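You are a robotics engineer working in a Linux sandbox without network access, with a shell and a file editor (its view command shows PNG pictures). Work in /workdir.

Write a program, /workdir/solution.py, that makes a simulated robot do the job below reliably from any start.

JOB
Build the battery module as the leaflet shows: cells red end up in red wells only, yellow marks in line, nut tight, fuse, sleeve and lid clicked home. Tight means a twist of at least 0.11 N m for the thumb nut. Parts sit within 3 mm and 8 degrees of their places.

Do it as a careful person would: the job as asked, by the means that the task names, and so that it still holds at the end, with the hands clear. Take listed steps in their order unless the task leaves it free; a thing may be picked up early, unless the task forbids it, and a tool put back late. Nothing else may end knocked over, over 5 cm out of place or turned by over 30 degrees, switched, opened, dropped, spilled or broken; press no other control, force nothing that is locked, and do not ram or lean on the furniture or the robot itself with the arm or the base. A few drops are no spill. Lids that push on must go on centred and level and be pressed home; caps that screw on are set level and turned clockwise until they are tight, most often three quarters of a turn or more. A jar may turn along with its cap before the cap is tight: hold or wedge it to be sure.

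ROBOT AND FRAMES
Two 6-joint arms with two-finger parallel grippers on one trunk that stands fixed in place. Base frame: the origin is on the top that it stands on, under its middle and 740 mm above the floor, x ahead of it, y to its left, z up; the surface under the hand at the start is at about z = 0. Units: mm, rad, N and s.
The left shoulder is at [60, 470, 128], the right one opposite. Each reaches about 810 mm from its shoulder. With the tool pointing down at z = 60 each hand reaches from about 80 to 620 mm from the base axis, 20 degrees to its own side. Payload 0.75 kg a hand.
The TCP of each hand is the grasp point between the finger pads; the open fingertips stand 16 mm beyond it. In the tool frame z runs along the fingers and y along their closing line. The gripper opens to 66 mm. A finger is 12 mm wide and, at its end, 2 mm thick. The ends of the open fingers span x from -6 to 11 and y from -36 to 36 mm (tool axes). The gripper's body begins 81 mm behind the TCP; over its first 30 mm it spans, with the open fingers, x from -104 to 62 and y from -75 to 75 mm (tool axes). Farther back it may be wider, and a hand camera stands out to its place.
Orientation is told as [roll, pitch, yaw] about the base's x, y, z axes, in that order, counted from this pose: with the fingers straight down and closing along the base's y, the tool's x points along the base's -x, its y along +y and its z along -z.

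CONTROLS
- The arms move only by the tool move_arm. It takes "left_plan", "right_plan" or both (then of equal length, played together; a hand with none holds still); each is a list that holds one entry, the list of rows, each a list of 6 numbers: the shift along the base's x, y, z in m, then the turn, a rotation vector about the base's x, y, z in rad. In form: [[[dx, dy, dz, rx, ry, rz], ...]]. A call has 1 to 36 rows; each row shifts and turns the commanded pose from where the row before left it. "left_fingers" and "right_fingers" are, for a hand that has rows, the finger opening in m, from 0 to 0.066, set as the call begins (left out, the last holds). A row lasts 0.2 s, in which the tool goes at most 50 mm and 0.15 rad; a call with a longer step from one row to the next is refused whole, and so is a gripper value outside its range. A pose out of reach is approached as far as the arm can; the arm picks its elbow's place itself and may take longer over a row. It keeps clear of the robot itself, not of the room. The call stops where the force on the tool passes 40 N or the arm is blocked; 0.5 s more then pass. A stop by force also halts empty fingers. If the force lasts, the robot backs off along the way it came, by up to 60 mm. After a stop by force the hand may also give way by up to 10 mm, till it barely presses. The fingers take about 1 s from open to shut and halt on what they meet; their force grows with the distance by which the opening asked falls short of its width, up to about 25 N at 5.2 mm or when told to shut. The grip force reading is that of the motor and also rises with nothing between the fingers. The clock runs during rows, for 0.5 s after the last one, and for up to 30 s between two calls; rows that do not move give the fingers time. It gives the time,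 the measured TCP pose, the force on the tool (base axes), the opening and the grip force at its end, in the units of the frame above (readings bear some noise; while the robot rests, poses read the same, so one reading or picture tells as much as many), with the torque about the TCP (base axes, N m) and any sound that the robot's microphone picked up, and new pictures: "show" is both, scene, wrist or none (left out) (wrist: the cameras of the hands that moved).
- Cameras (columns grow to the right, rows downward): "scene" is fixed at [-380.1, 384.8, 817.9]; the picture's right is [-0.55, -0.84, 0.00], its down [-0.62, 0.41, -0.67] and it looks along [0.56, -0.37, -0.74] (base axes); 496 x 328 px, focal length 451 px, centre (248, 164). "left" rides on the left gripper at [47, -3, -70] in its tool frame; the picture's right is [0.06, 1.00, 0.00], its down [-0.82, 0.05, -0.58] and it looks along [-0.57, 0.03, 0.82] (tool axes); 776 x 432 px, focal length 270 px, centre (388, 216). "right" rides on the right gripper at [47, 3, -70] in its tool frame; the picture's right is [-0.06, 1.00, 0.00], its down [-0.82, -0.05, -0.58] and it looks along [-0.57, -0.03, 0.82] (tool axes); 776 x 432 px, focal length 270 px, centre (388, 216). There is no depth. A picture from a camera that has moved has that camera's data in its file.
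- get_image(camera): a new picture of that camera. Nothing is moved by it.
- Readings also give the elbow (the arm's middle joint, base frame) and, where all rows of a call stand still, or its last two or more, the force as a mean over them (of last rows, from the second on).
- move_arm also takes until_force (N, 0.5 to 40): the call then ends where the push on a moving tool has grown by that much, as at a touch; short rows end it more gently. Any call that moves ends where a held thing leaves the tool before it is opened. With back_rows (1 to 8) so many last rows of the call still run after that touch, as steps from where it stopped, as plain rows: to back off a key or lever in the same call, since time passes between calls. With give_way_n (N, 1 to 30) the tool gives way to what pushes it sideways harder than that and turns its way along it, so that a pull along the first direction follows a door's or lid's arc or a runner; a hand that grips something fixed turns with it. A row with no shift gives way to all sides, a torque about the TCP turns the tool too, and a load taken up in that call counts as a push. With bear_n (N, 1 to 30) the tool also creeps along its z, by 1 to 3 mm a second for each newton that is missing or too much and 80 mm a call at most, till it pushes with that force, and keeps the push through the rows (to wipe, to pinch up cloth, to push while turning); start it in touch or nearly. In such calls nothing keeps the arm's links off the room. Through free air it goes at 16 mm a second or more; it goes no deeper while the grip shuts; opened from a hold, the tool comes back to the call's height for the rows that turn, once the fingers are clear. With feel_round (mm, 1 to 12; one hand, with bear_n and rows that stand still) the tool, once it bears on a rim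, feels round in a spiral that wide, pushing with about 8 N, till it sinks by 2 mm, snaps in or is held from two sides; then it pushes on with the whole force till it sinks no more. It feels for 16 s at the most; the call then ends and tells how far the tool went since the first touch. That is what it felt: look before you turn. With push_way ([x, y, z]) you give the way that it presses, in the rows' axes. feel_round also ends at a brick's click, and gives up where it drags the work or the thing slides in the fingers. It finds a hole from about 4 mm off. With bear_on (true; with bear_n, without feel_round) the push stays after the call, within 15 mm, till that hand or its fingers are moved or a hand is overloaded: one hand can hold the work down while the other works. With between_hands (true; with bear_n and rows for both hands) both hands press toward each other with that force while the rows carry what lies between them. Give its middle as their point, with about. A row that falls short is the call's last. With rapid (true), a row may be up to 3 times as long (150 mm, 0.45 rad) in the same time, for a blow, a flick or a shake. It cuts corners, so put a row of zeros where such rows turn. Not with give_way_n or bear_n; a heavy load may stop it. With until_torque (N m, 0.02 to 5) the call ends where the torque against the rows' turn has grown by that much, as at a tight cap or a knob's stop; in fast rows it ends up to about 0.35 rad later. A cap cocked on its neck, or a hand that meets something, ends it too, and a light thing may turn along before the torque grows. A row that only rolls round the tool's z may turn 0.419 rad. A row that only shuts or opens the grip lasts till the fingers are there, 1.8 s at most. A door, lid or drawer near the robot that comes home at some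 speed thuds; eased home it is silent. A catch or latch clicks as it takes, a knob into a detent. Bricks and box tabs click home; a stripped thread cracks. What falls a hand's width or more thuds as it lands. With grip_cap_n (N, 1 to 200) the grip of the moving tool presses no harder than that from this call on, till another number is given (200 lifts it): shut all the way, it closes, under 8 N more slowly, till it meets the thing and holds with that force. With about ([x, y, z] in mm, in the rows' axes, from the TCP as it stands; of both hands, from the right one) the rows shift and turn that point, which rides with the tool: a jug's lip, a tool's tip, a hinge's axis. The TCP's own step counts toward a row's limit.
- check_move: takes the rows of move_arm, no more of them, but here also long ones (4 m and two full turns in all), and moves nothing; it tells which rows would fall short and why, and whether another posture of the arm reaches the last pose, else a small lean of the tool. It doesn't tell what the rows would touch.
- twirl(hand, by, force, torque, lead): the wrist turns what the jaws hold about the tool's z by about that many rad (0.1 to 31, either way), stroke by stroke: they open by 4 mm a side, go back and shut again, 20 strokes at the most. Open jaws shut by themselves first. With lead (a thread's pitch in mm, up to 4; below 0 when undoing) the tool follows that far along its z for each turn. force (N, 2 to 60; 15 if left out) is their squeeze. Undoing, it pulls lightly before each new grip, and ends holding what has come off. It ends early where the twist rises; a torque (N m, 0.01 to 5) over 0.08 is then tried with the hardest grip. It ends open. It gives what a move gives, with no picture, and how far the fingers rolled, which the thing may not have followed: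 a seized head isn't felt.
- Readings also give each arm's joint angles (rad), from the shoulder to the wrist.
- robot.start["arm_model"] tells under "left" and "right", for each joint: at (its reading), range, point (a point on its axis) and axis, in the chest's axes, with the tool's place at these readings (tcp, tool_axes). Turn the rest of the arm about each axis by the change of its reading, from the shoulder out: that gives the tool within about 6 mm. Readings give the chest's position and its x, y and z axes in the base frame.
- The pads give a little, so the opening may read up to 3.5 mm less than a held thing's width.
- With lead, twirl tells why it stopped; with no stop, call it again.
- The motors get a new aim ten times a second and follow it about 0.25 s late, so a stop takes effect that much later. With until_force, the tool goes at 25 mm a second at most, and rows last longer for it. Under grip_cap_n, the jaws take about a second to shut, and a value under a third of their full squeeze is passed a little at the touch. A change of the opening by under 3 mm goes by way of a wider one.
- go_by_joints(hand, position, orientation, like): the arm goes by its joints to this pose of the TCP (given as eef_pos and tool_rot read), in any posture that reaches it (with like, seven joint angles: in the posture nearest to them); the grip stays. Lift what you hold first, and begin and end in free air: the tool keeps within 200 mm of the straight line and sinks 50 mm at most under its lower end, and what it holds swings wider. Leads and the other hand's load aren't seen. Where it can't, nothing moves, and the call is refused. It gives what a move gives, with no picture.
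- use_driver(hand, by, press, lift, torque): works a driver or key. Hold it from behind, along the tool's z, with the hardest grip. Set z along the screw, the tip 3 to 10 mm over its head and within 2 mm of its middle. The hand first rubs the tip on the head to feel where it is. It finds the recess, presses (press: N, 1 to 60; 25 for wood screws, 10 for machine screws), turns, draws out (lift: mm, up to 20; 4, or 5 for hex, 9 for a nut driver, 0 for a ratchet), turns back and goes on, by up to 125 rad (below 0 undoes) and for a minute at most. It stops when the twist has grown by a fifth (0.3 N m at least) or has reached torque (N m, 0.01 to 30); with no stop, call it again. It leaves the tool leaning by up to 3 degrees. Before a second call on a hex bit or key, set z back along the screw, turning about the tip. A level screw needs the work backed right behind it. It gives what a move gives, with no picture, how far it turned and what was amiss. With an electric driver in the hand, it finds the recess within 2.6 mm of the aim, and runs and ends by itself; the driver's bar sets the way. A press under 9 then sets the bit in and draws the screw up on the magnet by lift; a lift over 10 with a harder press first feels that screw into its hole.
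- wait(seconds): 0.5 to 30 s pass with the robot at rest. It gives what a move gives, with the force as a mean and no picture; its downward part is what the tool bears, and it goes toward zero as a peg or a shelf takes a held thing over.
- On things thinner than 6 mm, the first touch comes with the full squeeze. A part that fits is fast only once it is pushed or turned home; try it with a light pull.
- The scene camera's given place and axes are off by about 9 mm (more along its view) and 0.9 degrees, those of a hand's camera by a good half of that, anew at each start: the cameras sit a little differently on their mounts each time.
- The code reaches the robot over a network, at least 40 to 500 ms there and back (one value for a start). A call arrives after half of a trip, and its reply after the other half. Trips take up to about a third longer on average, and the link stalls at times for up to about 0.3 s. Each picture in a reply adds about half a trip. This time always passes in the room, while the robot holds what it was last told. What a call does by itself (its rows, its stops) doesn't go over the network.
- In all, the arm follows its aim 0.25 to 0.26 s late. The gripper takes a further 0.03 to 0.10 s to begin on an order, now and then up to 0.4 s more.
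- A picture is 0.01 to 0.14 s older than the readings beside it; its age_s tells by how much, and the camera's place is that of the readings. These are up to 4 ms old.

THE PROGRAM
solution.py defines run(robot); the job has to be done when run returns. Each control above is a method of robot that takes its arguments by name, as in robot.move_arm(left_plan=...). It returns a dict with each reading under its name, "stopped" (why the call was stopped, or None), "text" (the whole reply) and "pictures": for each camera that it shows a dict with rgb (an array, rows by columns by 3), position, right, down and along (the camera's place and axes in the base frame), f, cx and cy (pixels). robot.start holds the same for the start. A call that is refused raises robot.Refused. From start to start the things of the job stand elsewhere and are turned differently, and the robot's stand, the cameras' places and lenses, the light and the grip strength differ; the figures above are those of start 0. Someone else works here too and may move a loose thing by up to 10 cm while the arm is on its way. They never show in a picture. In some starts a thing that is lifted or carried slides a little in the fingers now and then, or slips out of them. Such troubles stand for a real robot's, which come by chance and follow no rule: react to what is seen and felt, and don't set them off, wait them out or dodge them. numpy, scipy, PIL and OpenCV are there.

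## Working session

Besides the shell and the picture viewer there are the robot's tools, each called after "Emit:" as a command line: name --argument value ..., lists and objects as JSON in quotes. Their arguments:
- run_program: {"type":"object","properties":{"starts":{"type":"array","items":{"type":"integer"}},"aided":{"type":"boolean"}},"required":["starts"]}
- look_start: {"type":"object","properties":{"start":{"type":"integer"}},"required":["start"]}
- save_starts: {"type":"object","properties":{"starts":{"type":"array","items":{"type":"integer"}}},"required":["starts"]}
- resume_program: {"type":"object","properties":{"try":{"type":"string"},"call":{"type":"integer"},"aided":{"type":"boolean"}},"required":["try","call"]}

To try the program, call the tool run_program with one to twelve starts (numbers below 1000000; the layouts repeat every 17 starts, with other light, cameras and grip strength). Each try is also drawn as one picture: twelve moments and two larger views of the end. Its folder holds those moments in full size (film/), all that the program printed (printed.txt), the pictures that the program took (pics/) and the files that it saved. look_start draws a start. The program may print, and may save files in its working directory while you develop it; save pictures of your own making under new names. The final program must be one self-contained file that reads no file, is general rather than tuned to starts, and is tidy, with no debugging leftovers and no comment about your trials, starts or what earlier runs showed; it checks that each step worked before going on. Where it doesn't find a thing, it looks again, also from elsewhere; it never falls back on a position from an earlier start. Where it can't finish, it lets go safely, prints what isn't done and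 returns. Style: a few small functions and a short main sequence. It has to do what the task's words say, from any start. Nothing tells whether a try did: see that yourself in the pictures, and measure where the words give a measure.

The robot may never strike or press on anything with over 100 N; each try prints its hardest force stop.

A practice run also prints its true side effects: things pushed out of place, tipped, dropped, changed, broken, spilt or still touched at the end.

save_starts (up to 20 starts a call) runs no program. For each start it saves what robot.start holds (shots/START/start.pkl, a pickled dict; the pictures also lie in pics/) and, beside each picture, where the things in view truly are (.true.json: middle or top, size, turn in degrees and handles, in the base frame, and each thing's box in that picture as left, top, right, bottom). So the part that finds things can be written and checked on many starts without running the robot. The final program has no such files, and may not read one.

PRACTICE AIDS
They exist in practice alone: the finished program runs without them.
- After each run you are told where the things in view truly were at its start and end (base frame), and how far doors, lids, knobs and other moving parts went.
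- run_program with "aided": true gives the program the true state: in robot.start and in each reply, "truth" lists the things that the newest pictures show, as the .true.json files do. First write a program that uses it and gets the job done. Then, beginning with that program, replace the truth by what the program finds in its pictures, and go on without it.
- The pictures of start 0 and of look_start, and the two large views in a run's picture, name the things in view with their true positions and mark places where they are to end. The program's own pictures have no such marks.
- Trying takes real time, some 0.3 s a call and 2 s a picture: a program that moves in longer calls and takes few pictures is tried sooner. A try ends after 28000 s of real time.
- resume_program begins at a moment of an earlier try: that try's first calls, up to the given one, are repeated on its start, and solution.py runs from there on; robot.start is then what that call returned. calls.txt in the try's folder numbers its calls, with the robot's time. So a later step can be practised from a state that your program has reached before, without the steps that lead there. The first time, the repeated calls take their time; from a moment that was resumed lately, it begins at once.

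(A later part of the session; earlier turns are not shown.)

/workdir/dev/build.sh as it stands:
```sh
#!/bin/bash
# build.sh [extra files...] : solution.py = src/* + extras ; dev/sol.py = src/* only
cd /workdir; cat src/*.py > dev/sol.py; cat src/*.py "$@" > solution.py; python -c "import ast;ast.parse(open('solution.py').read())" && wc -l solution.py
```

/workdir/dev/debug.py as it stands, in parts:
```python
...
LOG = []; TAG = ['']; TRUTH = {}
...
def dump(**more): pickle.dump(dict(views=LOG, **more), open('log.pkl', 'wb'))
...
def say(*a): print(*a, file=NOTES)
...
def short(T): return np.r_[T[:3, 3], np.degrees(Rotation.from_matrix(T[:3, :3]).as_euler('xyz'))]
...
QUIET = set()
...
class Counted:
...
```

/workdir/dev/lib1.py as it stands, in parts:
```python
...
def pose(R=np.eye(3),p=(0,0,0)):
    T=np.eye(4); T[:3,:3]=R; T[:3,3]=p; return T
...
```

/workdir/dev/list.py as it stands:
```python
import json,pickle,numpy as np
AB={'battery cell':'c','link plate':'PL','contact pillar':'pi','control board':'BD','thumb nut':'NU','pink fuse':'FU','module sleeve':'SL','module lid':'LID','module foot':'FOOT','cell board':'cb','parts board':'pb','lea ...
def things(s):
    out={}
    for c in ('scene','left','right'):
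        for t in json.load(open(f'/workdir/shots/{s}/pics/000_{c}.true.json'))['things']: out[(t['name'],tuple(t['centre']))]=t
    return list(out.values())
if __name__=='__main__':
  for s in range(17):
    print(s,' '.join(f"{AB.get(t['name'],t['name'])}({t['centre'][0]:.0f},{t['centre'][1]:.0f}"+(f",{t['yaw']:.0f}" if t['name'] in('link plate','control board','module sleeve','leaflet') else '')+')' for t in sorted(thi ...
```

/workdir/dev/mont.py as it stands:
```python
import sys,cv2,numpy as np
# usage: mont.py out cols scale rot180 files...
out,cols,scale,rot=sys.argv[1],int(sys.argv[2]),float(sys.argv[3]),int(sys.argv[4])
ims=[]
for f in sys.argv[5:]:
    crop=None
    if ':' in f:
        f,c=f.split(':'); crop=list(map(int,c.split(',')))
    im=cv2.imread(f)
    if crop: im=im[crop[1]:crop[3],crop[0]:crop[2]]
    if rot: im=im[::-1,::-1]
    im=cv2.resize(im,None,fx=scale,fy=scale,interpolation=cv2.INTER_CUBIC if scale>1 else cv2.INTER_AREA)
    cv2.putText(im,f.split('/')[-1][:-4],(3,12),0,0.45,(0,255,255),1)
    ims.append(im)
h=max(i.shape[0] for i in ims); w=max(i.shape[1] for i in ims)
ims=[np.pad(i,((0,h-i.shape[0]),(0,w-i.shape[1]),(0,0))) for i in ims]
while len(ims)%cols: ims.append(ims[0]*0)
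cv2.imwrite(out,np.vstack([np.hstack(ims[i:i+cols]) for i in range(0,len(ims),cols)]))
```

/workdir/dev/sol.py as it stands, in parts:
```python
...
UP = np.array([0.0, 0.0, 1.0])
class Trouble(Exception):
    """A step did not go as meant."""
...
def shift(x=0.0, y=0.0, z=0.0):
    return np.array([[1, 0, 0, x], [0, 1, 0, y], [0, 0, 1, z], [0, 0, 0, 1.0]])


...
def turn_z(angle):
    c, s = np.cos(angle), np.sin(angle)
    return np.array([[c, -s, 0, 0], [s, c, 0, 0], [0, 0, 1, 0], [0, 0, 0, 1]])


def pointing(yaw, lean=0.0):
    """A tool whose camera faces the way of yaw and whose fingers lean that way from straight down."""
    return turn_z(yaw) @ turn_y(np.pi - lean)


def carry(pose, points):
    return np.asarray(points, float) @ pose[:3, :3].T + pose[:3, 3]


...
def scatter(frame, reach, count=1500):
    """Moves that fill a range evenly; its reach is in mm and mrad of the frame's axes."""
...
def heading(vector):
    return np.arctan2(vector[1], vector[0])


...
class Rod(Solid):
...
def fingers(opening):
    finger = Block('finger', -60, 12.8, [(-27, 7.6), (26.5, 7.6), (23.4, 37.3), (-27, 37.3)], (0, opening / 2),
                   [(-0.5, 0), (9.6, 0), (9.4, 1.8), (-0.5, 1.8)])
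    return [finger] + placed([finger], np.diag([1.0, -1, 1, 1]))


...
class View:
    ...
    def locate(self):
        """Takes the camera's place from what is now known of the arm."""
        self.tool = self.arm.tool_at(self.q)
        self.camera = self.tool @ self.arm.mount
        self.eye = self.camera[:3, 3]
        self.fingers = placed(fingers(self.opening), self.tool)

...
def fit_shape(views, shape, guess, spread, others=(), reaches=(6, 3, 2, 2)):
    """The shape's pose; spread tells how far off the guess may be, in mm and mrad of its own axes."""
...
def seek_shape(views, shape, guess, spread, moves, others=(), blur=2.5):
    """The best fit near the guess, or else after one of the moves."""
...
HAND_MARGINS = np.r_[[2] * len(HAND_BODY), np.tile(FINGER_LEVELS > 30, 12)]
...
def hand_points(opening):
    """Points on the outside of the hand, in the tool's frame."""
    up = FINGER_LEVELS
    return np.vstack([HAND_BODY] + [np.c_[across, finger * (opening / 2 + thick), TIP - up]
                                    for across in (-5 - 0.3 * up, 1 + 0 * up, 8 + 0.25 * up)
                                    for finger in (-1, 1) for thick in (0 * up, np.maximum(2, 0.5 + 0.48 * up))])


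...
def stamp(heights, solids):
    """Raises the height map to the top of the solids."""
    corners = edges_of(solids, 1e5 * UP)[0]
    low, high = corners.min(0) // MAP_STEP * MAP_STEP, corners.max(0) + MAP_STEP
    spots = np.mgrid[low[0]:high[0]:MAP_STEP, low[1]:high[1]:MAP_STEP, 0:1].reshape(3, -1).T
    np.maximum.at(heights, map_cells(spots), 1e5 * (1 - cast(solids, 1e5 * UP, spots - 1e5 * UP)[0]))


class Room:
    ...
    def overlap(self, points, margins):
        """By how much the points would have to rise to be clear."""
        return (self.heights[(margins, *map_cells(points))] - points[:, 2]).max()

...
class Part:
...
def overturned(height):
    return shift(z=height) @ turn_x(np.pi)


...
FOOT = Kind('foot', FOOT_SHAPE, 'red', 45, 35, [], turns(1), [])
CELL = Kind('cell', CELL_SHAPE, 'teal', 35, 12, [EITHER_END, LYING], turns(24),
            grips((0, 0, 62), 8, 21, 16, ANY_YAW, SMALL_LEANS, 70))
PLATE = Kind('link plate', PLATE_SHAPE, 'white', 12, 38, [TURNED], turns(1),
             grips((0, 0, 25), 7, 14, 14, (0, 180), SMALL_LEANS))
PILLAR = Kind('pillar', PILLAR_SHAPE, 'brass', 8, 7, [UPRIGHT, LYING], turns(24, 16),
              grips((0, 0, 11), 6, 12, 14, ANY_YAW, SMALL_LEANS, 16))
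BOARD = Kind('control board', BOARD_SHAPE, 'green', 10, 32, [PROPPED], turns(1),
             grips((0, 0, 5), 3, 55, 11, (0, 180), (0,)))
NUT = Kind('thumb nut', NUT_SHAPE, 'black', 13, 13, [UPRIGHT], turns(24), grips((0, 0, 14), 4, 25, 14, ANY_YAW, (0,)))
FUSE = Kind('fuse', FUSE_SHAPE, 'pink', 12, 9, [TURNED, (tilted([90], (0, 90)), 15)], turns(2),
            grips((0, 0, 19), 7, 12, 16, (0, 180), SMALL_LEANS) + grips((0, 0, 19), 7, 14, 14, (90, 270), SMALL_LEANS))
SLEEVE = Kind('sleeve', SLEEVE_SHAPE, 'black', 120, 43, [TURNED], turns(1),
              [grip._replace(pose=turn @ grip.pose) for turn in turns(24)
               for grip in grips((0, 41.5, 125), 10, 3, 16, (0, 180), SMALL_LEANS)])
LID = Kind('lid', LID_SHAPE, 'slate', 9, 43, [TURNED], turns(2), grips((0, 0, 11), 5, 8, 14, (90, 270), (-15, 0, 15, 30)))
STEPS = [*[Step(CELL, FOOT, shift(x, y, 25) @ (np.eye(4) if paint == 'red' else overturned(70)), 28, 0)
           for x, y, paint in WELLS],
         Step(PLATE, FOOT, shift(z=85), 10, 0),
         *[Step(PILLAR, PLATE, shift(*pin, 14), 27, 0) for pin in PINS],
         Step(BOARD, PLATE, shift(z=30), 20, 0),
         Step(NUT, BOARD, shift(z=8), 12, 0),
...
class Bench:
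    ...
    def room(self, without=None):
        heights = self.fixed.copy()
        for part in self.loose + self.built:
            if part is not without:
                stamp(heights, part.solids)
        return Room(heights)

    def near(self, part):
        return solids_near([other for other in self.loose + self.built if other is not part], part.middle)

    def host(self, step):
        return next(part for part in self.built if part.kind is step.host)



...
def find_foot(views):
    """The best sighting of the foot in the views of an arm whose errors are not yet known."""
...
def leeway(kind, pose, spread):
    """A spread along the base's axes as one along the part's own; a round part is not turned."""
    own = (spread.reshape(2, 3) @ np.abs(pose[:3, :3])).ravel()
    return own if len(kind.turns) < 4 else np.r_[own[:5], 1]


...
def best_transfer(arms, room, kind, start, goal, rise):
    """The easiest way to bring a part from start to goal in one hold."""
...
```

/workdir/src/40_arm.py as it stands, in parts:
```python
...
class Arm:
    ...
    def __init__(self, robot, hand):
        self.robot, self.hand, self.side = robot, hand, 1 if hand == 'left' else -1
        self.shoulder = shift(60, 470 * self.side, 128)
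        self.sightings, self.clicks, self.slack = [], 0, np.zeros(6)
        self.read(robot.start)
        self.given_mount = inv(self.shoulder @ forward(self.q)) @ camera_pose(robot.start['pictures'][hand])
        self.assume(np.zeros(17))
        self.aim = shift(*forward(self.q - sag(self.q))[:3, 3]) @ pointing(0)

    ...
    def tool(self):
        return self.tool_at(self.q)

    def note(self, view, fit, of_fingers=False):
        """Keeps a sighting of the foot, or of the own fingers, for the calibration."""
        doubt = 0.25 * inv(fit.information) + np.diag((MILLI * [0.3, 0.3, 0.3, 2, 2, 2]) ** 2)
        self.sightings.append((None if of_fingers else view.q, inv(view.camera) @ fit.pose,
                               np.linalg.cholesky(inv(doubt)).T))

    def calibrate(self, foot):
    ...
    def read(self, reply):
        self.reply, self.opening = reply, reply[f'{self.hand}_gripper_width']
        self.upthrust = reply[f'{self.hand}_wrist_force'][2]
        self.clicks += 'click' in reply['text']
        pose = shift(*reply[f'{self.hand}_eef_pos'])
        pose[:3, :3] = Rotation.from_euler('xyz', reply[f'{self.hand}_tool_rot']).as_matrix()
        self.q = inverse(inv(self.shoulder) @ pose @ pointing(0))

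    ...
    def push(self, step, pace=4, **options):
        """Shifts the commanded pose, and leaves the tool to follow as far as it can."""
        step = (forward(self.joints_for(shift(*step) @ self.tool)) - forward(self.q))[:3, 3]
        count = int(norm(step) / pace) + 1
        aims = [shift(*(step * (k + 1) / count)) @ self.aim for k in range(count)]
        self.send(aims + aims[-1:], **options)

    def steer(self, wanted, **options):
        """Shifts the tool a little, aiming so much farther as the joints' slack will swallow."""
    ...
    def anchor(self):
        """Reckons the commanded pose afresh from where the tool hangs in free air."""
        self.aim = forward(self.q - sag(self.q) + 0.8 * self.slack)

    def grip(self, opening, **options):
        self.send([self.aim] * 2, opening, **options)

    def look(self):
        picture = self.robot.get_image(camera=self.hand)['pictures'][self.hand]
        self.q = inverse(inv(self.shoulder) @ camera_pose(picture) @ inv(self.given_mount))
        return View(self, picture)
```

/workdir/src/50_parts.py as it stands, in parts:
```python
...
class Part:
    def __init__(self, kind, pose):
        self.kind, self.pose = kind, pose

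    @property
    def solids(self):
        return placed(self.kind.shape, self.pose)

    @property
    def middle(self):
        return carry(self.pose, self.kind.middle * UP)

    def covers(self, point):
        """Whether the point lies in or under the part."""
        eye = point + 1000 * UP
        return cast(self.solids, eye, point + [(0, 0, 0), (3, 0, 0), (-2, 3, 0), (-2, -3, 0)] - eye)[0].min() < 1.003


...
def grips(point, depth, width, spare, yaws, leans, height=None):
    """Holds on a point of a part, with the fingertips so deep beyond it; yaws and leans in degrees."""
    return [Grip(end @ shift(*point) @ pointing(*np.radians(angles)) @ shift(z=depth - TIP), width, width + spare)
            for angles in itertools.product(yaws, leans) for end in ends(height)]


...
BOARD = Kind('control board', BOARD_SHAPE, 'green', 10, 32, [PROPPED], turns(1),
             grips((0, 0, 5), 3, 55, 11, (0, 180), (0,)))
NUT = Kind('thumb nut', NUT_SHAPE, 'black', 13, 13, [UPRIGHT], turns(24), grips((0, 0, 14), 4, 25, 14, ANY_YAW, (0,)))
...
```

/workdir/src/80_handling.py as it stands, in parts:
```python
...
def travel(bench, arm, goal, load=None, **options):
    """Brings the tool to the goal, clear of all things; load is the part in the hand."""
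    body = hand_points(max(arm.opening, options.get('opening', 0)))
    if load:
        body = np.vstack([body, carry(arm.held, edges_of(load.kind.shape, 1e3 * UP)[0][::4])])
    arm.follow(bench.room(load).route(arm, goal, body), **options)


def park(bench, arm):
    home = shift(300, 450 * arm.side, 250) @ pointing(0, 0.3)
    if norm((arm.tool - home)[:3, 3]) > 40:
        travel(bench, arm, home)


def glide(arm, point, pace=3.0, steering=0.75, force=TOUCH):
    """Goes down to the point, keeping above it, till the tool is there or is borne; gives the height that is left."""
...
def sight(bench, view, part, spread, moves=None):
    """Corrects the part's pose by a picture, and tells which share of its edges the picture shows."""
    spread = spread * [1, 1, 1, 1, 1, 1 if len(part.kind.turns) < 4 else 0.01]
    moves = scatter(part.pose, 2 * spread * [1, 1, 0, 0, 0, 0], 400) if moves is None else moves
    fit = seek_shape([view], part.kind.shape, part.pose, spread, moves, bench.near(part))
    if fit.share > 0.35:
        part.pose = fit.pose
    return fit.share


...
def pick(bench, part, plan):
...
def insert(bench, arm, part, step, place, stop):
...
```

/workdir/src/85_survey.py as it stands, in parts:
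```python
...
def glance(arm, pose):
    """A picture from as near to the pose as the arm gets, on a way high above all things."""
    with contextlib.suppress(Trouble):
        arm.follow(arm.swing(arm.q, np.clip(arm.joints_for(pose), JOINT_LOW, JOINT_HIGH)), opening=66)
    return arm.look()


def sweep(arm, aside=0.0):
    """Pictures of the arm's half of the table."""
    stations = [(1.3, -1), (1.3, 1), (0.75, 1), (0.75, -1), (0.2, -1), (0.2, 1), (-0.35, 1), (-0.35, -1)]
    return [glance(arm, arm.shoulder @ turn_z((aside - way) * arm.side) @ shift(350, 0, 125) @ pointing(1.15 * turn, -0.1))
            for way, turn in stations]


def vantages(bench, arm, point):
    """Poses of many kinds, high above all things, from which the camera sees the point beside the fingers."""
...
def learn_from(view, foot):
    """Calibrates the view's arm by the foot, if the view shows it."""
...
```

```bash
cd /workdir && cat >> src/85_survey.py <<'E'


def learn_fingers(view):
    view.locate()
    view.fingers, own = [], view.fingers
    fit = fit_shape([view], fingers(view.opening), view.tool, np.array([3, 3, 5, 10, 10, 30]), (), (24, 12, 6, 3, 2))
    view.fingers = own
    if fit.share > 0.6:
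        view.arm.note(view, fit, of_fingers=True)
    return fit.share > 0.6


def find_bearings(bench):
    """Finds the foot and calibrates both arms by it; gives the pictures that it took for that."""
    for aside in (0, 0.25, -0.25):
        sweeps = [sweep(arm, aside) for arm in bench.arms[::-1]][::-1]
        foot = find_foot(sweeps[0][:4] + sweeps[1][:4])
        if foot is not None:
            break
    else:
        raise Trouble('the foot is not to be seen')
    for arm, views in zip(bench.arms, sweeps):
        views += [glance(arm, pose) for pose in vantages(bench, arm, carry(foot, 30 * UP))]
        glance(arm, arm.home)
        for view in views[::-1]:
            learn_from(view, foot)
        any(learn_fingers(view) for view in views[7::-1])
        arm.calibrate(foot)
    left, right = (arm.stand[:3, 3] for arm in bench.arms)
    foot = inv(shift(*(left + right)[:2] / 2) @ turn_z(heading(left - right) - np.pi / 2) @ shift(-60)) @ foot
    for arm, views in zip(bench.arms, sweeps):
        arm.calibrate(foot)
        for view in views:
            view.locate()
    bench.built = [Part(FOOT, foot)]
    return sweeps[0] + sweeps[1]
E
python - <<'E'
import re
p='/workdir/src/40_arm.py'; s=open(p).read()
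s=s.replace("""        self.shoulder = shift(60, 470 * self.side, 128)
""","""        self.shoulder, self.home = shift(60, 470 * self.side, 128), shift(300, 450 * self.side, 250) @ pointing(0, 0.3)
""")
open(p,'w').write(s)
p='/workdir/src/80_handling.py'; s=open(p).read()
s=s.replace("""    home = shift(300, 450 * arm.side, 250) @ pointing(0, 0.3)
    if norm((arm.tool - home)[:3, 3]) > 40:
        travel(bench, arm, home)
""","""    if norm((arm.tool - arm.home)[:3, 3]) > 40:
        travel(bench, arm, arm.home)
""")
s=s.replace("""    spread = spread * [1, 1, 1, 1, 1, 1 if len(part.kind.turns) < 4 else 0.01]
    moves = scatter(part.pose, 2 * spread * [1, 1, 0, 0, 0, 0], 400) if moves is None else moves
    fit = seek_shape([view], part.kind.shape, part.pose, spread, moves, bench.near(part))
""","""    moves = scatter(shift(*part.middle), 2 * spread * [1, 1, 0, 0, 0, 1], 600) if moves is None else moves
    fit = seek_shape([view], part.kind.shape, part.pose, leeway(part.kind, part.pose, spread), moves, bench.near(part))
""")
open(p,'w').write(s)
E
cat > exp/aid.py <<'E'

KINDS = {'battery cell': CELL, 'link plate': PLATE, 'contact pillar': PILLAR, 'control board': BOARD, 'thumb nut': NUT, 'pink fuse': FUSE, 'module sleeve': SLEEVE, 'module lid': LID}
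SEEN = {}
def remember(reply):
    for t in reply.get('truth') or []:
        for k in [k for k in SEEN if k[0] == t['name'] and (norm(np.subtract(k[1], t['centre'])) < 6 or t['name'] not in ('battery cell', 'contact pillar'))]: del SEEN[k]
        SEEN[t['name'], tuple(t['centre'])] = t; TRUTH[t['name']] = [u for k, u in SEEN.items() if k[0] == t['name']]
def tpose(t):
    X = shift(*t['centre'][:2], t['foot_top_z'][0]) @ turn_z(np.radians(t['yaw'] + 90))
    return X @ overturned(70) if t['tilt'] > 170 else X
def true_posts():
    P = []
    for name, ts in TRUTH.items():
        for t in ts:
            c = t['centre']; top = t['foot_top_z'][1]
            if name in KINDS or name == 'module foot': continue
            if name == 'leaflet':
                M = shift(c[0], c[1]) @ turn_z(np.radians(t['yaw'] + 90))
                P += [(*carry(M, [x, y, 0])[:2], 12, 10 + 2 * (x + 75)) for x in range(-75, 70, 15) for y in range(-210, 211, 20)]
            elif name in ('cell board', 'parts board', 'ring binder'):
                M = shift(c[0], c[1]) @ turn_z(np.radians(t['yaw'])); a, b = t['size'][0] / 2 - 12, t['size'][1] / 2 - 12
                P += [(*carry(M, [x, y, 0])[:2], 14, top) for x in np.linspace(-a, a, 9) for y in np.linspace(-b, b, 7)]
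            else: P.append((c[0], c[1], max(t['size'][:2]) / 2, top))
    return np.array(P, float)
def aided_bench(bench):
    QUIET.update(['learn_from', 'find_foot']); TAG[0] = 'cal'
    find_bearings(bench); say('foot', short(bench.built[0].pose), TRUTH['module foot'][0]['centre'])
    bench.loose = [Part(KINDS[n], tpose(t)) for n in KINDS for t in TRUTH.get(n, [])]
    for x, y, r, top in true_posts(): stamp(bench.fixed, [Rod('black', 0, top if top != 16 else 8, r, (x, y))])
E
cat > exp/e4.py <<'E'
def run(robot):
    robot = Counted(robot); remember(robot.start); bench = Bench(robot)
    try:
        aided_bench(bench)
        for n, step in enumerate(STEPS):
          if n in (4, 5, 6): continue
          try:
            TAG[0] = f'{n}'; say('== step', n, step.kind.name); host = bench.host(step); t = time.time()
            if step.kind not in (CELL, PILLAR):
                for p in bench.loose:
                    if p.kind is step.kind: p.pose = tpose(TRUTH[next(k for k in KINDS if KINDS[k] is p.kind)][0])
            cands = [p for p in bench.loose if p.kind is step.kind and p.pose[2, 2] * step.place[2, 2] > 0]
            part = min(cands, key=lambda p: norm((p.pose - host.pose)[:2, 3]))
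            plan = best_transfer(bench.arms, bench.room(part), step.kind, part.pose, host.pose @ step.place, step.entry + 26)
            say('plan', plan.cost, time.time() - t)
            if plan.arm is None: continue
            arm = plan.arm; place = inv(host.pose) @ plan.goal
            for attempt in range(3):
                before = part.pose
                pick(bench, part, plan)
                if arm.opening > plan.grip.width - 3: break
                say('slipped'); part.pose = before
                try: arm.grip(50)
                except Trouble: arm.grip(50)
            drop = max(0, bench.room(part).overlap(carry(plan.goal @ inv(arm.held), hand_points(plan.grip.width + 6)), HAND_MARGINS)) * (step.kind is CELL)
            stop = drop or {'thumb nut': 10, 'fuse': 2, 'sleeve': 2, 'lid': 2}.get(step.kind.name, -4)
            seat = insert(bench, arm, part, step, place, stop)
            say('seated', arm.tool[:3, 3] - seat, 'drop', drop)
            if step.kind is NUT:
                glide(arm, seat, 2, 0); arm.look()
                for k in range(3):
                    r = robot.twirl(hand=arm.hand, by=12, force=15, torque=.15, lead=1); arm.read(r); say(r['text'][:400], '...', r['text'][-400:]); arm.look()
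                    say([t for t in LOG[-1]['truth'] if t['name'] in ('thumb nut', 'control board')])
                arm.anchor()
            if step.force:
                glide(arm, seat - 9 * UP, 2, 0, 25); arm.look()
            while arm.upthrust > 5: arm.push(2 * UP)
            arm.grip(plan.grip.width + 6); arm.steer(25 * UP); arm.push(25 * UP, 15, opening=66)
            bench.loose.remove(part); bench.built.append(part); part.pose = host.pose @ place
            sight(bench, arm.look(), part, np.array([1, 1, 4, 20, 20, 50]))
            say('truth', [(t['name'], t['centre'], t['yaw'], t['tilt'], t['foot_top_z']) for t in LOG[-1]['truth'] if KINDS.get(t['name']) is step.kind and norm(np.array(t['centre'][:2]) - part.pose[:2, 3]) < 12])
          except Trouble as e:
            say('TROUBLE', e); break
    except Exception: traceback.print_exc(file=sys.stdout)
    dump(errors={a.hand: a.errors for a in bench.arms}, truth=TRUTH)
E
dev/build.sh dev/debug.py exp/aid.py exp/e4.py; python dev/list.py | grep -E '^(0|6|7|13) '
```

```text
1249 solution.py
0 c(82,242) c(105,27) cb(281,201) pi(181,-215) pi(343,54) BD(304,-422,-164) PL(76,-181,12) FOOT(231,-50) LID(388,-405) SL(329,-214,-82) FU(443,-184)
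6 c(159,250) c(391,-28) pi(251,-114) pi(482,-241) BD(173,-303,-90) PL(130,-77,-97) FOOT(281,0) LID(409,-332) SL(440,-110,-99) FU(339,-419) NU(202,-443)
7 c(194,124) c(228,14) pi(141,-50) pi(392,-238) BD(308,-549,168) PL(47,-123,21) FOOT(281,-100) LID(455,-425) SL(305,-240,77) FU(218,-465) NU(176,-114)
13 c(163,184) c(181,83) cb(281,219) BD(112,-37,156) lf(556,60,-85) PL(374,47,-163) FOOT(231,0) LID(445,-338) SL(343,-171,-108) FU(244,-167) NU(145,-151)
```

Emit:
run_program --starts '[0,6,13]' --aided true

```text
start 0: the program ran to its end; ended at 565 s after 363 calls; force stops 0; side effects: mod board is still touched; picture: runs/019_start0/film.png
truly, at the start (base frame, mm): battery cell middle [82.0, 242.0, 35.0], turned -32.0 degrees; battery cell middle [245.0, 208.0, 43.0], turned -58.0 degrees; battery cell middle [263.0, 278.0, 43.0], turned -58.0 degrees; battery cell middle [272.0, 166.0, 43.0], turned -58.0 degrees; battery cell middle [316.0, 193.0, 43.0], turned -58.0 degrees; battery cell middle [105.0, 27.0, 35.0], turned -120.0 degrees; battery cell middle [289.0, 236.0, 43.0], turned -58.0 degrees; link plate middle [76.0, -181.0, 25.0], turned 12.0 degrees; contact pillar middle [181.0, -215.0, 8.0], turned 57.0 degrees; contact pillar middle [343.0, 54.0, 8.0], turned 147.0 degrees; control board middle [304.0, -422.0, 8.0], turned -164.0 degrees; pink fuse middle [443.0, -184.0, 12.0], turned -112.0 degrees; module sleeve middle [329.0, -214.0, 68.0], turned -82.0 degrees; module lid middle [388.0, -405.0, 8.0], turned 49.0 degrees; module foot middle [231.0, -50.0, 31.0], turned -90.0 degrees; cell board middle [281.0, 201.0, 11.0], turned -58.0 degrees
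truly, at the end (base frame, mm): battery cell middle [236.0, -74.0, 60.0], turned 137.0 degrees; battery cell middle [214.0, -38.0, 60.0], turned -62.0 degrees; battery cell middle [263.0, 278.0, 43.0], turned -58.0 degrees; battery cell middle [256.0, -37.0, 60.0], turned -124.0 degrees; battery cell middle [316.0, 193.0, 43.0], turned -58.0 degrees; battery cell middle [235.0, -50.0, 60.0], turned -90.0 degrees; battery cell middle [289.0, 236.0, 43.0], turned -58.0 degrees; link plate middle [237.0, -49.0, 110.0], turned -87.0 degrees; contact pillar middle [260.0, -48.0, 107.0], turned -33.0 degrees; contact pillar middle [216.0, -50.0, 107.0], turned 131.0 degrees; control board middle [318.0, -419.0, 8.0], turned -161.0 degrees; pink fuse middle [443.0, -184.0, 12.0], turned -112.0 degrees; module sleeve middle [329.0, -214.0, 68.0], turned -82.0 degrees; module lid middle [397.0, -402.0, 8.0], turned 50.0 degrees; parts board middle [213.0, -345.0, 8.0], turned -89.0 degrees; cell board middle [281.0, 201.0, 11.0], turned -58.0 degrees

start 6: the program ran to its end; ended at 501 s after 284 calls; force stops 0; side effects: mod sleeve is still touched; picture: runs/019_start6/film.png
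truly, at the start (base frame, mm): battery cell middle [159.0, 250.0, 35.0], turned 174.0 degrees; battery cell middle [267.0, 267.0, 43.0], turned -109.0 degrees; battery cell middle [333.0, 297.0, 43.0], turned -109.0 degrees; battery cell middle [251.0, 220.0, 43.0], turned -109.0 degrees; battery cell middle [300.0, 203.0, 43.0], turned -109.0 degrees; battery cell middle [391.0, -28.0, 35.0], turned 128.0 degrees; battery cell middle [316.0, 250.0, 43.0], turned -109.0 degrees; link plate middle [130.0, -77.0, 25.0], turned -97.0 degrees; contact pillar middle [251.0, -114.0, 8.0], turned -150.0 degrees; contact pillar middle [482.0, -241.0, 8.0], turned -123.0 degrees; control board middle [173.0, -303.0, 8.0], turned -90.0 degrees; thumb nut middle [202.0, -443.0, 10.0], turned -24.0 degrees; pink fuse middle [339.0, -419.0, 12.0], turned -128.0 degrees; module sleeve middle [440.0, -110.0, 68.0], turned -99.0 degrees; module lid middle [409.0, -332.0, 8.0], turned -53.0 degrees; module foot middle [281.0, 0.0, 31.0], turned -90.0 degrees
truly, at the end (base frame, mm): battery cell middle [286.0, -24.0, 60.0], turned -117.0 degrees; battery cell middle [265.0, 12.0, 60.0], turned -106.0 degrees; battery cell middle [333.0, 297.0, 43.0], turned -109.0 degrees; battery cell middle [307.0, 12.0, 60.0], turned 150.0 degrees; battery cell middle [300.0, 203.0, 43.0], turned -109.0 degrees; battery cell middle [285.0, 0.0, 60.0], turned 175.0 degrees; battery cell middle [316.0, 250.0, 43.0], turned -109.0 degrees; link plate middle [284.0, -1.0, 110.0], turned -88.0 degrees; contact pillar middle [261.0, -2.0, 107.0], turned -68.0 degrees; contact pillar middle [482.0, -241.0, 8.0], turned -123.0 degrees; control board middle [173.0, -303.0, 8.0], turned -90.0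 degrees; thumb nut middle [202.0, -443.0, 10.0], turned -24.0 degrees; pink fuse middle [339.0, -419.0, 12.0], turned -128.0 degrees; module sleeve middle [397.0, -167.0, 72.0], turned -106.0 degrees; module lid middle [409.0, -332.0, 8.0], turned -53.0 degrees; parts board middle [260.0, -295.0, 8.0], turned -90.0 degrees

start 13: the program ran to its end; ended at 427 s after 317 calls; force stops 0; side effects: none; picture: runs/019_start13/film.png
truly, at the start (base frame, mm): battery cell middle [163.0, 184.0, 35.0], turned -26.0 degrees; battery cell middle [255.0, 244.0, 43.0], turned -91.0 degrees; battery cell middle [308.0, 293.0, 43.0], turned -91.0 degrees; battery cell middle [255.0, 194.0, 43.0], turned -91.0 degrees; battery cell middle [307.0, 194.0, 43.0], turned -91.0 degrees; battery cell middle [181.0, 83.0, 35.0], turned 172.0 degrees; battery cell middle [307.0, 243.0, 43.0], turned -91.0 degrees; link plate middle [374.0, 47.0, 25.0], turned -163.0 degrees; control board middle [112.0, -37.0, 8.0], turned 156.0 degrees; thumb nut middle [145.0, -151.0, 10.0], turned 55.0 degrees; pink fuse middle [244.0, -167.0, 12.0], turned -170.0 degrees; module sleeve middle [343.0, -171.0, 68.0], turned -108.0 degrees; module lid middle [445.0, -338.0, 8.0], turned -12.0 degrees; module foot middle [231.0, 0.0, 31.0], turned -90.0 degrees; cell board middle [281.0, 219.0, 11.0], turned -91.0 degrees; leaflet middle [556.0, 60.0, 133.0], turned -85.0 degrees
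truly, at the end (base frame, mm): battery cell middle [235.0, -24.0, 60.0], turned -114.0 degrees; battery cell middle [308.0, 294.0, 43.0], turned -91.0 degrees; battery cell middle [306.0, 194.0, 43.0], turned -91.0 degrees; battery cell middle [307.0, 244.0, 43.0], turned -91.0 degrees; link plate middle [236.0, 1.0, 110.0], turned -90.0 degrees; contact pillar middle [257.0, 0.0, 107.0], turned -74.0 degrees; contact pillar middle [214.0, 1.0, 107.0], turned -2.0 degrees; control board middle [112.0, -37.0, 8.0], turned 156.0 degrees; thumb nut middle [145.0, -151.0, 10.0], turned 55.0 degrees; pink fuse middle [244.0, -167.0, 12.0], turned -170.0 degrees; module sleeve middle [343.0, -171.0, 68.0], turned -108.0 degrees; module lid middle [445.0, -338.0, 8.0], turned -12.0 degrees; module foot middle [231.0, 0.0, 31.0], turned -90.0 degrees; cell board middle [280.0, 219.0, 11.0], turned -91.0 degrees; leaflet middle [556.0, 60.0, 133.0], turned -85.0 degrees; parts board middle [210.0, -295.0, 8.0], turned -90.0 degrees
Traceback (most recent call last):
  File "solution.py", line 1212, in run
    TAG[0] = f'{n}'; say('== step', n, step.kind.name); host = bench.host(step); t = time.time()
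                                                               ~~~~~~~~~~^^^^^^
  File "solution.py", line 784, in host
    return next(part for part in self.built if part.kind is step.host)
StopIteration
```

```bash
cd /workdir/runs; for s in 0 6 13; do echo "#### $s"; grep -E '^(==|plan|TROUBLE|foot|slipped|seated|truth|   blocked)' 019_start$s/notes.txt | cut -c1-150| tr '\n' '|' | sed 's/|==/\n==/g'; echo; tail -n 14 019_start$s/notes.txt | cut -c1-170; done
```

```text
#### 0
foot [244.4 -45.9   0.    0.    0.    1.1] [231.0, -50.0, 31.0]
== step 0 cell|plan 0.24519828958744072 0.11244916915893555|   blocked 29.67541480972804 [ 0.9  0.4 29.4]|   blocked 29.751208126679003 [ 0.8  1.  29.7]|   blocked 29.59404987490373 [ 1.3  1.2 29.5]|   blocked 29.92868642998728 [ 0.4  1.7 29.4]|seated [ 1.2 -0.9  1.3] drop 0|truth [('battery cell', [235.0, -50.0, 60.0], -90.0, 0, [25.0, 95.0])]
== step 1 cell|plan 0.9979175749818389 0.09880852699279785|seated [-0.6  0.   1. ] drop 0|truth []
== step 2 cell|plan 0.6099272052289046 0.09537672996520996|seated [ 0.1  0.3 -0. ] drop 0|truth [('battery cell', [215.0, -38.0, 60.0], -66.0, 0, [25.0, 95.0])]
== step 3 cell|plan 2.9281598971507443 0.09525752067565918|seated [ 0.5 -1.4  0.9] drop 0|truth []
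== step 7 link plate|plan 0.41369850863905394 0.025539159774780273|seated [0.4 1.2 1.2] drop 0|truth [('link plate', [236.0, -50.0, 110.0], -89.0, 0, [85.0, 135.0])]
== step 8 pillar|plan 0.8292574758636632 0.10059404373168945|seated [ 0.3  2.1 -2.4] drop 0|truth [('contact pillar', [213.0, -50.0, 107.0], 133.0, 0, [99.0, 115.0])]
== step 9 pillar|plan 1.1356374003091954 0.11840963363647461|seated [ 2.1 -0.2  2.6] drop 0.0|truth [('contact pillar', [260.0, -48.0, 107.0], -33.0, 0, [99.0, 115.0])]
== step 10 control board|plan 1.0579789241738018 0.030901432037353516|TROUBLE the control board is not in the fingers|
  354 r run        [273.1 -50.1 127.4   0.6  17.4 -10.3] F [-0.7 -2.  -4. ] w 18.5 
  355 r run        [273.8 -49.  150.3   0.6  17.4 -10.3] F [ 1.6  2.3 -3.6] w 65.5 
    v88 fit PILLAR 0.85 n22 [269.6 -45.1  95.6   0.2  -0.2  37.2] d [ 1.4 -1.7 -3.3  0.5  0.3 69.9]
truth [('contact pillar', [260.0, -48.0, 107.0], -33.0, 0, [99.0, 115.0])]
== step 10 control board
plan 1.0579789241738018 0.030901432037353516
  357 r travel     [ 304.7 -421.6   59.2   -0.1   -0.   -73.7] F [ 1.2 -1.2  3.9] w 65.5 
    v89 fit BOARD 0.18 n71 [ 317.5 -418.9    0.    -0.1   -0.3  -77.8] d [  0.7  13.8   0.   -1.2  -5.8 -65.7]
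  359 r pick       [ 305.1 -420.6   37.    -0.1    0.1  -73.6] F [0.1 1.5 3.8] w 65.5 
    v90 fit BOARD 0.14 n49 [ 298.6 -427.     0.2   -0.1    0.3  -72.7] d [ 3.3 -6.5  0.2 -2.   4.5 22.9]
  361 r glide      [ 304.4 -421.1   28.8   -0.1    0.1  -73.6] F [0.6 0.8 3.2] w 65.5 
  362 r glide      [ 304.6 -422.2   24.1   -0.1    0.3  -73.5] F [-2.2  1.6 19.7] w 66.1 
  363 r grip       [ 305.7 -422.9   23.9    0.4   -0.1  -73.3] F [-4.3 -0.3 17. ] w 16.8 
TROUBLE the control board is not in the fingers
#### 6
foot [284.8  -1.9   0.    0.    0.   -0.4] [281.0, 0.0, 31.0]
== step 0 cell|plan 0.8694259047469717 0.09276795387268066|seated [1.1 1.3 1.3] drop 0|truth [('battery cell', [285.0, 0.0, 60.0], 176.0, 0, [25.0, 95.0])]
== step 1 cell|plan 0.6812965850585544 0.09620904922485352|seated [ 0.  -0.4  0.8] drop 0|truth [('battery cell', [306.0, 11.0, 60.0], 150.0, 0, [25.0, 95.0])]
== step 2 cell|plan 0.26246462694395384 0.08972406387329102|seated [ 0.  -0.1  0.7] drop 0|truth [('battery cell', [265.0, 12.0, 60.0], -106.0, 0, [25.0, 95.0])]
== step 3 cell|plan 0.9786105788769636 0.09427952766418457|seated [ 0.1 -0.6  1. ] drop 0|truth [('battery cell', [285.0, -25.0, 60.0], -117.0, 0, [25.0, 95.0])]
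== step 7 link plate|plan 0.5570232745462476 0.027820825576782227|seated [0.8 0.3 1. ] drop 0|truth [('link plate', [286.0, -1.0, 110.0], -90.0, 0, [85.0, 135.0])]
== step 8 pillar|plan 0.6535358111906013 0.10171627998352051|seated [-0.9  0.1 -0.9] drop 0|truth [('contact pillar', [261.0, -2.0, 107.0], -68.0, 0, [99.0, 115.0])]
== step 9 pillar|plan 1.635081780076838 0.11632704734802246|TROUBLE the pillar is not in the fingers|
  275 r run        [259.3  -6.6 119.4   1.2  -0.8   0.5] F [ -4.3 -11.9   0.3] w 10.1 
  276 r grip       [259.3  -6.5 119.4   1.2  -0.8   0.5] F [1.9 2.2 0.6] w 18.3 
  277 r run        [258.6  -8.3 136.5   0.   -0.3   0.5] F [ -3.5 -11.1  -4.4] w 18.3 
  278 r run        [258.2  -7.2 164.7   0.2  -0.4   0.5] F [ -5.3 -14.2  -4.9] w 65.8 
    v69 fit PILLAR 0.62 n21 [260.8  -5.7  97.4   0.9  -0.7  15. ] d [-1.1 -0.9 -2.8 10.7 -8.4  0. ]
truth [('contact pillar', [261.0, -2.0, 107.0], -68.0, 0, [99.0, 115.0])]
== step 9 pillar
plan 1.635081780076838 0.11632704734802246
  280 r travel     [ 484.6 -240.8   67.8   -0.2   -0.3   57.3] F [1.9 1.  4. ] w 49.9 
    v70 fit PILLAR 0.79 n46 [ 479.7 -245.9   -0.6    0.7    0.4  -55.5] d [   0.8   -5.4   -0.6   13.1    5.1 -392.3]
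  282 r pick       [ 487.5 -247.7   58.9    0.6   -3.1   34.3] F [ 6.8  0.9 14.8] w 25.8 
    v71 fit PILLAR 0.67 n39 [ 479.  -245.9   -0.8    0.9    0.5  -55.5] d [-0.4 -0.5 -0.2  3.8  0.9 -0. ]
  284 r grip       [ 487.1 -248.1   58.8    0.6   -3.1   34. ] F [ 6.6  0.5 13.9] w 0.0 
TROUBLE the pillar is not in the fingers
#### 13
foot [236.7   0.8   0.    0.    0.    0.4] [231.0, 0.0, 31.0]
== step 0 cell|plan 0.08755971174324434 0.21292877197265625|seated [ 0.5 -0.1  0.8] drop 0|truth [('battery cell', [235.0, 0.0, 60.0], 175.0, 0, [25.0, 95.0])]
== step 1 cell|plan 0.34364381739306904 0.09578537940979004|seated [ 0.4 -0.4  0.4] drop 0|truth [('battery cell', [257.0, 12.0, 60.0], -144.0, 0, [25.0, 95.0])]
== step 2 cell|plan 0.22615167650089243 0.09332990646362305|seated [ 0.1 -0.   0.8] drop 0|truth [('battery cell', [213.0, 12.0, 60.0], 26.0, 0, [25.0, 95.0])]
== step 3 cell|plan 0.23154928778426218 0.09109377861022949|seated [0.  0.8 1.2] drop 0|truth [('battery cell', [235.0, -25.0, 60.0], -114.0, 0, [25.0, 95.0])]
== step 7 link plate|plan 0.3810360316440995 0.027791500091552734|seated [ 0.5 -0.4  1.7] drop 0|truth [('link plate', [236.0, -1.0, 110.0], -91.0, 0, [85.0, 135.0])]
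== step 8 pillar|plan 0.45056897145424435 0.0862276554107666|seated [-0.7  0.1 -0.8] drop 0|truth [('contact pillar', [214.0, 0.0, 107.0], -2.0, 0, [99.0, 115.0])]
== step 9 pillar|plan 1.333913109673943 0.08667349815368652|seated [ 0.2  0.7 -1.1] drop 0|truth [('contact pillar', [257.0, 0.0, 107.0], -74.0, 0, [99.0, 115.0])]
== step 10 control board|plan inf 0.02678966522216797
== step 11 thumb nut|
  309 r glide      [261.3  -0.  118.9   0.8  12.9 -15. ] F [5.9 8.5 9. ] w 10.5 
  310 r glide      [261.4   0.1 119.    1.2  12.7 -15. ] F [ 5.3  8.8 10.7] w 10.5 
  311 r glide      [261.5   0.4 118.9   1.5  12.7 -14.9] F [ 3.9  6.8 13.5] w 10.5 
seated [ 0.2  0.7 -1.1] drop 0
  312 r run        [261.4   0.3 118.9   1.5  12.7 -14.9] F [2.1 0.6 8.1] w 10.5 
  313 r run        [261.2   0.1 119.    1.4  12.7 -14.9] F [-1.4 -4.6  4.9] w 10.5 
  314 r grip       [261.6   0.  118.9   1.4  12.7 -14.9] F [ 0.7  1.4 -0.8] w 17.4 
  315 r run        [259.5  -2.3 141.6   0.1  13.1 -14.9] F [ -5.3 -12.5  -3.5] w 17.4 
  316 r run        [260.2  -1.4 168.1   0.2  13.1 -14.6] F [ -7.9 -14.8  -4.3] w 65.9 
    v78 fit PILLAR 0.83 n20 [258.9   1.1  99.4  -0.3   0.    0.1] d [-0.   0.1 -1.2 -0.9 -0.4  0. ]
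truth [('contact pillar', [257.0, 0.0, 107.0], -74.0, 0, [99.0, 115.0])]
== step 10 control board
plan inf 0.02678966522216797
== step 11 thumb nut
```

```bash
cd /workdir/runs; ls 019_start6/film; python ../dev/mont.py ../tmp/a.png 2 0.8 0 $(ls 019_start0/film/*.png | tail -n 1) $(ls 019_start6/film/*.png | tail -n 1)
```

```text
00_0s.png
01_34s.png
02_55s.png
03_84s.png
04_120s.png
05_154s.png
06_183s.png
07_228s.png
08_283s.png
09_355s.png
10_420s.png
11_501s.png
```

```bash
cd /workdir && python - <<'E'
p='/workdir/src/80_handling.py'; s=open(p).read()
s=s.replace("""    moves = scatter(shift(*part.middle), 2 * spread * [1, 1, 0, 0, 0, 1], 600) if moves is None else moves
""","""    if moves is None:
        moves = scatter(shift(*part.middle), 2 * spread * [1, 1, 0, 0, 0, not part.spins], 600)
""")
open(p,'w').write(s)
p='/workdir/src/50_parts.py'; s=open(p).read()
s=s.replace("grips((0, 0, 5), 3, 55, 11, (0, 180), (0,)))","grips((0, 0, 5), 3, 55, 11, (90, 270), (0,)))")
s=s.replace("""    def covers(self, point):""","""    @property
    def spins(self):
        \"\"\"Whether a turn about the upright leaves it the same.\"\"\"
        return len(self.kind.turns) > 4 and abs(self.pose[2, 2]) > 0.9

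    def covers(self, point):""")
open(p,'w').write(s)
p='/workdir/exp/aid.py'; s=open(p).read()
s=s.replace("    X = shift(*t['centre'][:2]","    X = FRAME[0] @ shift(*t['centre'][:2]").replace("SEEN = {}","SEEN = {}; FRAME = [np.eye(4)]")
s=s.replace("    bench.loose = [","    c = TRUTH['module foot'][0]['centre']; FRAME[0] = bench.built[0].pose @ shift(-c[0] - 4, -c[1])\n    bench.loose = [")
open(p,'w').write(s)
E
sed -i 's/if n in (4, 5, 6): continue/if n in (0, 4, 5, 6): continue/' exp/e4.py; dev/build.sh dev/debug.py exp/aid.py exp/e4.py
```

```text
1256 solution.py
```

Emit:
run_program --starts '[0,6,13]' --aided true

```text
start 0: the program ran to its end; ended at 601 s after 415 calls; force stops 0; side effects: mod plate is still touched; mod pillar is still touched; picture: runs/020_start0/film.png
truly, at the start (base frame, mm): battery cell middle [82.0, 242.0, 35.0], turned -32.0 degrees; battery cell middle [245.0, 208.0, 43.0], turned -58.0 degrees; battery cell middle [263.0, 278.0, 43.0], turned -58.0 degrees; battery cell middle [272.0, 166.0, 43.0], turned -58.0 degrees; battery cell middle [316.0, 193.0, 43.0], turned -58.0 degrees; battery cell middle [105.0, 27.0, 35.0], turned -120.0 degrees; battery cell middle [289.0, 236.0, 43.0], turned -58.0 degrees; link plate middle [76.0, -181.0, 25.0], turned 12.0 degrees; contact pillar middle [181.0, -215.0, 8.0], turned 57.0 degrees; contact pillar middle [343.0, 54.0, 8.0], turned 147.0 degrees; control board middle [304.0, -422.0, 8.0], turned -164.0 degrees; pink fuse middle [443.0, -184.0, 12.0], turned -112.0 degrees; module sleeve middle [329.0, -214.0, 68.0], turned -82.0 degrees; module lid middle [388.0, -405.0, 8.0], turned 49.0 degrees; module foot middle [231.0, -50.0, 31.0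], turned -90.0 degrees; cell board middle [281.0, 201.0, 11.0], turned -58.0 degrees
truly, at the end (base frame, mm): battery cell middle [82.0, 242.0, 35.0], turned -32.0 degrees; battery cell middle [235.0, -74.0, 60.0], turned -89.0 degrees; battery cell middle [263.0, 278.0, 43.0], turned -58.0 degrees; battery cell middle [214.0, -37.0, 60.0], turned -78.0 degrees; battery cell middle [316.0, 193.0, 43.0], turned -58.0 degrees; battery cell middle [256.0, -37.0, 60.0], turned -119.0 degrees; battery cell middle [289.0, 236.0, 43.0], turned -58.0 degrees; link plate middle [219.0, -45.0, 110.0], turned -58.0 degrees; contact pillar middle [230.0, -33.0, 146.0], turned 30.0 degrees; contact pillar middle [200.0, -56.0, 107.0], turned 154.0 degrees; control board middle [304.0, -422.0, 8.0], turned -164.0 degrees; thumb nut middle [119.0, -331.0, 10.0], turned 142.0 degrees; pink fuse middle [443.0, -184.0, 12.0], turned -112.0 degrees; module sleeve middle [329.0, -214.0, 68.0], turned -82.0 degrees; module lid middle [388.0, -405.0, 8.0], turned 49.0 degrees; module foot middle [231.0, -50.0, 30.0], turned -90.0 degrees

start 6: the program ran to its end; ended at 909 s after 564 calls; force stops 0; side effects: none; picture: runs/020_start6/film.png
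truly, at the start (base frame, mm): battery cell middle [159.0, 250.0, 35.0], turned 174.0 degrees; battery cell middle [267.0, 267.0, 43.0], turned -109.0 degrees; battery cell middle [333.0, 297.0, 43.0], turned -109.0 degrees; battery cell middle [251.0, 220.0, 43.0], turned -109.0 degrees; battery cell middle [300.0, 203.0, 43.0], turned -109.0 degrees; battery cell middle [391.0, -28.0, 35.0], turned 128.0 degrees; battery cell middle [316.0, 250.0, 43.0], turned -109.0 degrees; link plate middle [130.0, -77.0, 25.0], turned -97.0 degrees; contact pillar middle [251.0, -114.0, 8.0], turned -150.0 degrees; contact pillar middle [482.0, -241.0, 8.0], turned -123.0 degrees; control board middle [173.0, -303.0, 8.0], turned -90.0 degrees; thumb nut middle [202.0, -443.0, 10.0], turned -24.0 degrees; pink fuse middle [339.0, -419.0, 12.0], turned -128.0 degrees; module sleeve middle [440.0, -110.0, 68.0], turned -99.0 degrees; module lid middle [409.0, -332.0, 8.0], turned -53.0 degrees; module foot middle [281.0, 0.0, 31.0], turned -90.0 degrees
truly, at the end (base frame, mm): battery cell middle [159.0, 250.0, 35.0], turned 174.0 degrees; battery cell middle [286.0, -24.0, 60.0], turned -147.0 degrees; battery cell middle [332.0, 298.0, 43.0], turned -109.0 degrees; battery cell middle [264.0, 13.0, 60.0], turned -134.0 degrees; battery cell middle [300.0, 203.0, 43.0], turned -109.0 degrees; battery cell middle [307.0, 13.0, 60.0], turned -161.0 degrees; battery cell middle [316.0, 250.0, 43.0], turned -109.0 degrees; link plate middle [285.0, 2.0, 110.0], turned -73.0 degrees; contact pillar middle [264.0, -4.0, 107.0], turned -161.0 degrees; control board middle [285.0, 2.0, 122.0], turned -72.0 degrees; thumb nut middle [202.0, -443.0, 10.0], turned -24.0 degrees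; pink fuse middle [301.0, -171.0, 7.0], turned 63.0 degrees; module sleeve middle [286.0, 1.0, 93.0], turned -71.0 degrees; module lid middle [286.0, 1.0, 161.0], turned -90.0 degrees; module foot middle [281.0, 0.0, 31.0], turned -89.0 degrees; cell board middle [283.0, 235.0, 11.0], turned -109.0 degrees

start 13: the program ran to its end; ended at 380 s after 283 calls; force stops 0; side effects: none; picture: runs/020_start13/film.png
truly, at the start (base frame, mm): battery cell middle [163.0, 184.0, 35.0], turned -26.0 degrees; battery cell middle [255.0, 244.0, 43.0], turned -91.0 degrees; battery cell middle [308.0, 293.0, 43.0], turned -91.0 degrees; battery cell middle [255.0, 194.0, 43.0], turned -91.0 degrees; battery cell middle [307.0, 194.0, 43.0], turned -91.0 degrees; battery cell middle [181.0, 83.0, 35.0], turned 172.0 degrees; battery cell middle [307.0, 243.0, 43.0], turned -91.0 degrees; link plate middle [374.0, 47.0, 25.0], turned -163.0 degrees; control board middle [112.0, -37.0, 8.0], turned 156.0 degrees; thumb nut middle [145.0, -151.0, 10.0], turned 55.0 degrees; pink fuse middle [244.0, -167.0, 12.0], turned -170.0 degrees; module sleeve middle [343.0, -171.0, 68.0], turned -108.0 degrees; module lid middle [445.0, -338.0, 8.0], turned -12.0 degrees; module foot middle [231.0, 0.0, 31.0], turned -90.0 degrees; cell board middle [281.0, 219.0, 11.0], turned -91.0 degrees; leaflet middle [556.0, 60.0, 133.0], turned -85.0 degrees
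truly, at the end (base frame, mm): battery cell middle [235.0, -24.0, 60.0], turned -30.0 degrees; battery cell middle [255.0, 244.0, 43.0], turned -91.0 degrees; battery cell middle [308.0, 294.0, 43.0], turned -91.0 degrees; battery cell middle [307.0, 194.0, 43.0], turned -91.0 degrees; battery cell middle [307.0, 244.0, 43.0], turned -91.0 degrees; link plate middle [234.0, 0.0, 110.0], turned -89.0 degrees; contact pillar middle [256.0, 0.0, 107.0], turned -82.0 degrees; contact pillar middle [212.0, -1.0, 107.0], turned -3.0 degrees; control board middle [112.0, -37.0, 8.0], turned 156.0 degrees; thumb nut middle [145.0, -151.0, 10.0], turned 55.0 degrees; pink fuse middle [244.0, -167.0, 12.0], turned -170.0 degrees; module sleeve middle [343.0, -171.0, 68.0], turned -108.0 degrees; module lid middle [445.0, -338.0, 8.0], turned -12.0 degrees; module foot middle [231.0, 0.0, 31.0], turned -90.0 degrees; cell board middle [281.0, 219.0, 11.0], turned -91.0 degrees; leaflet middle [556.0, 60.0, 133.0], turned -85.0 degrees
Traceback (most recent call last):
  File "solution.py", line 1219, in run
    TAG[0] = f'{n}'; say('== step', n, step.kind.name); host = bench.host(step); t = time.time()
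                                                               ~~~~~~~~~~^^^^^^
  File "solution.py", line 789, in host
    return next(part for part in self.built if part.kind is step.host)
StopIteration
```

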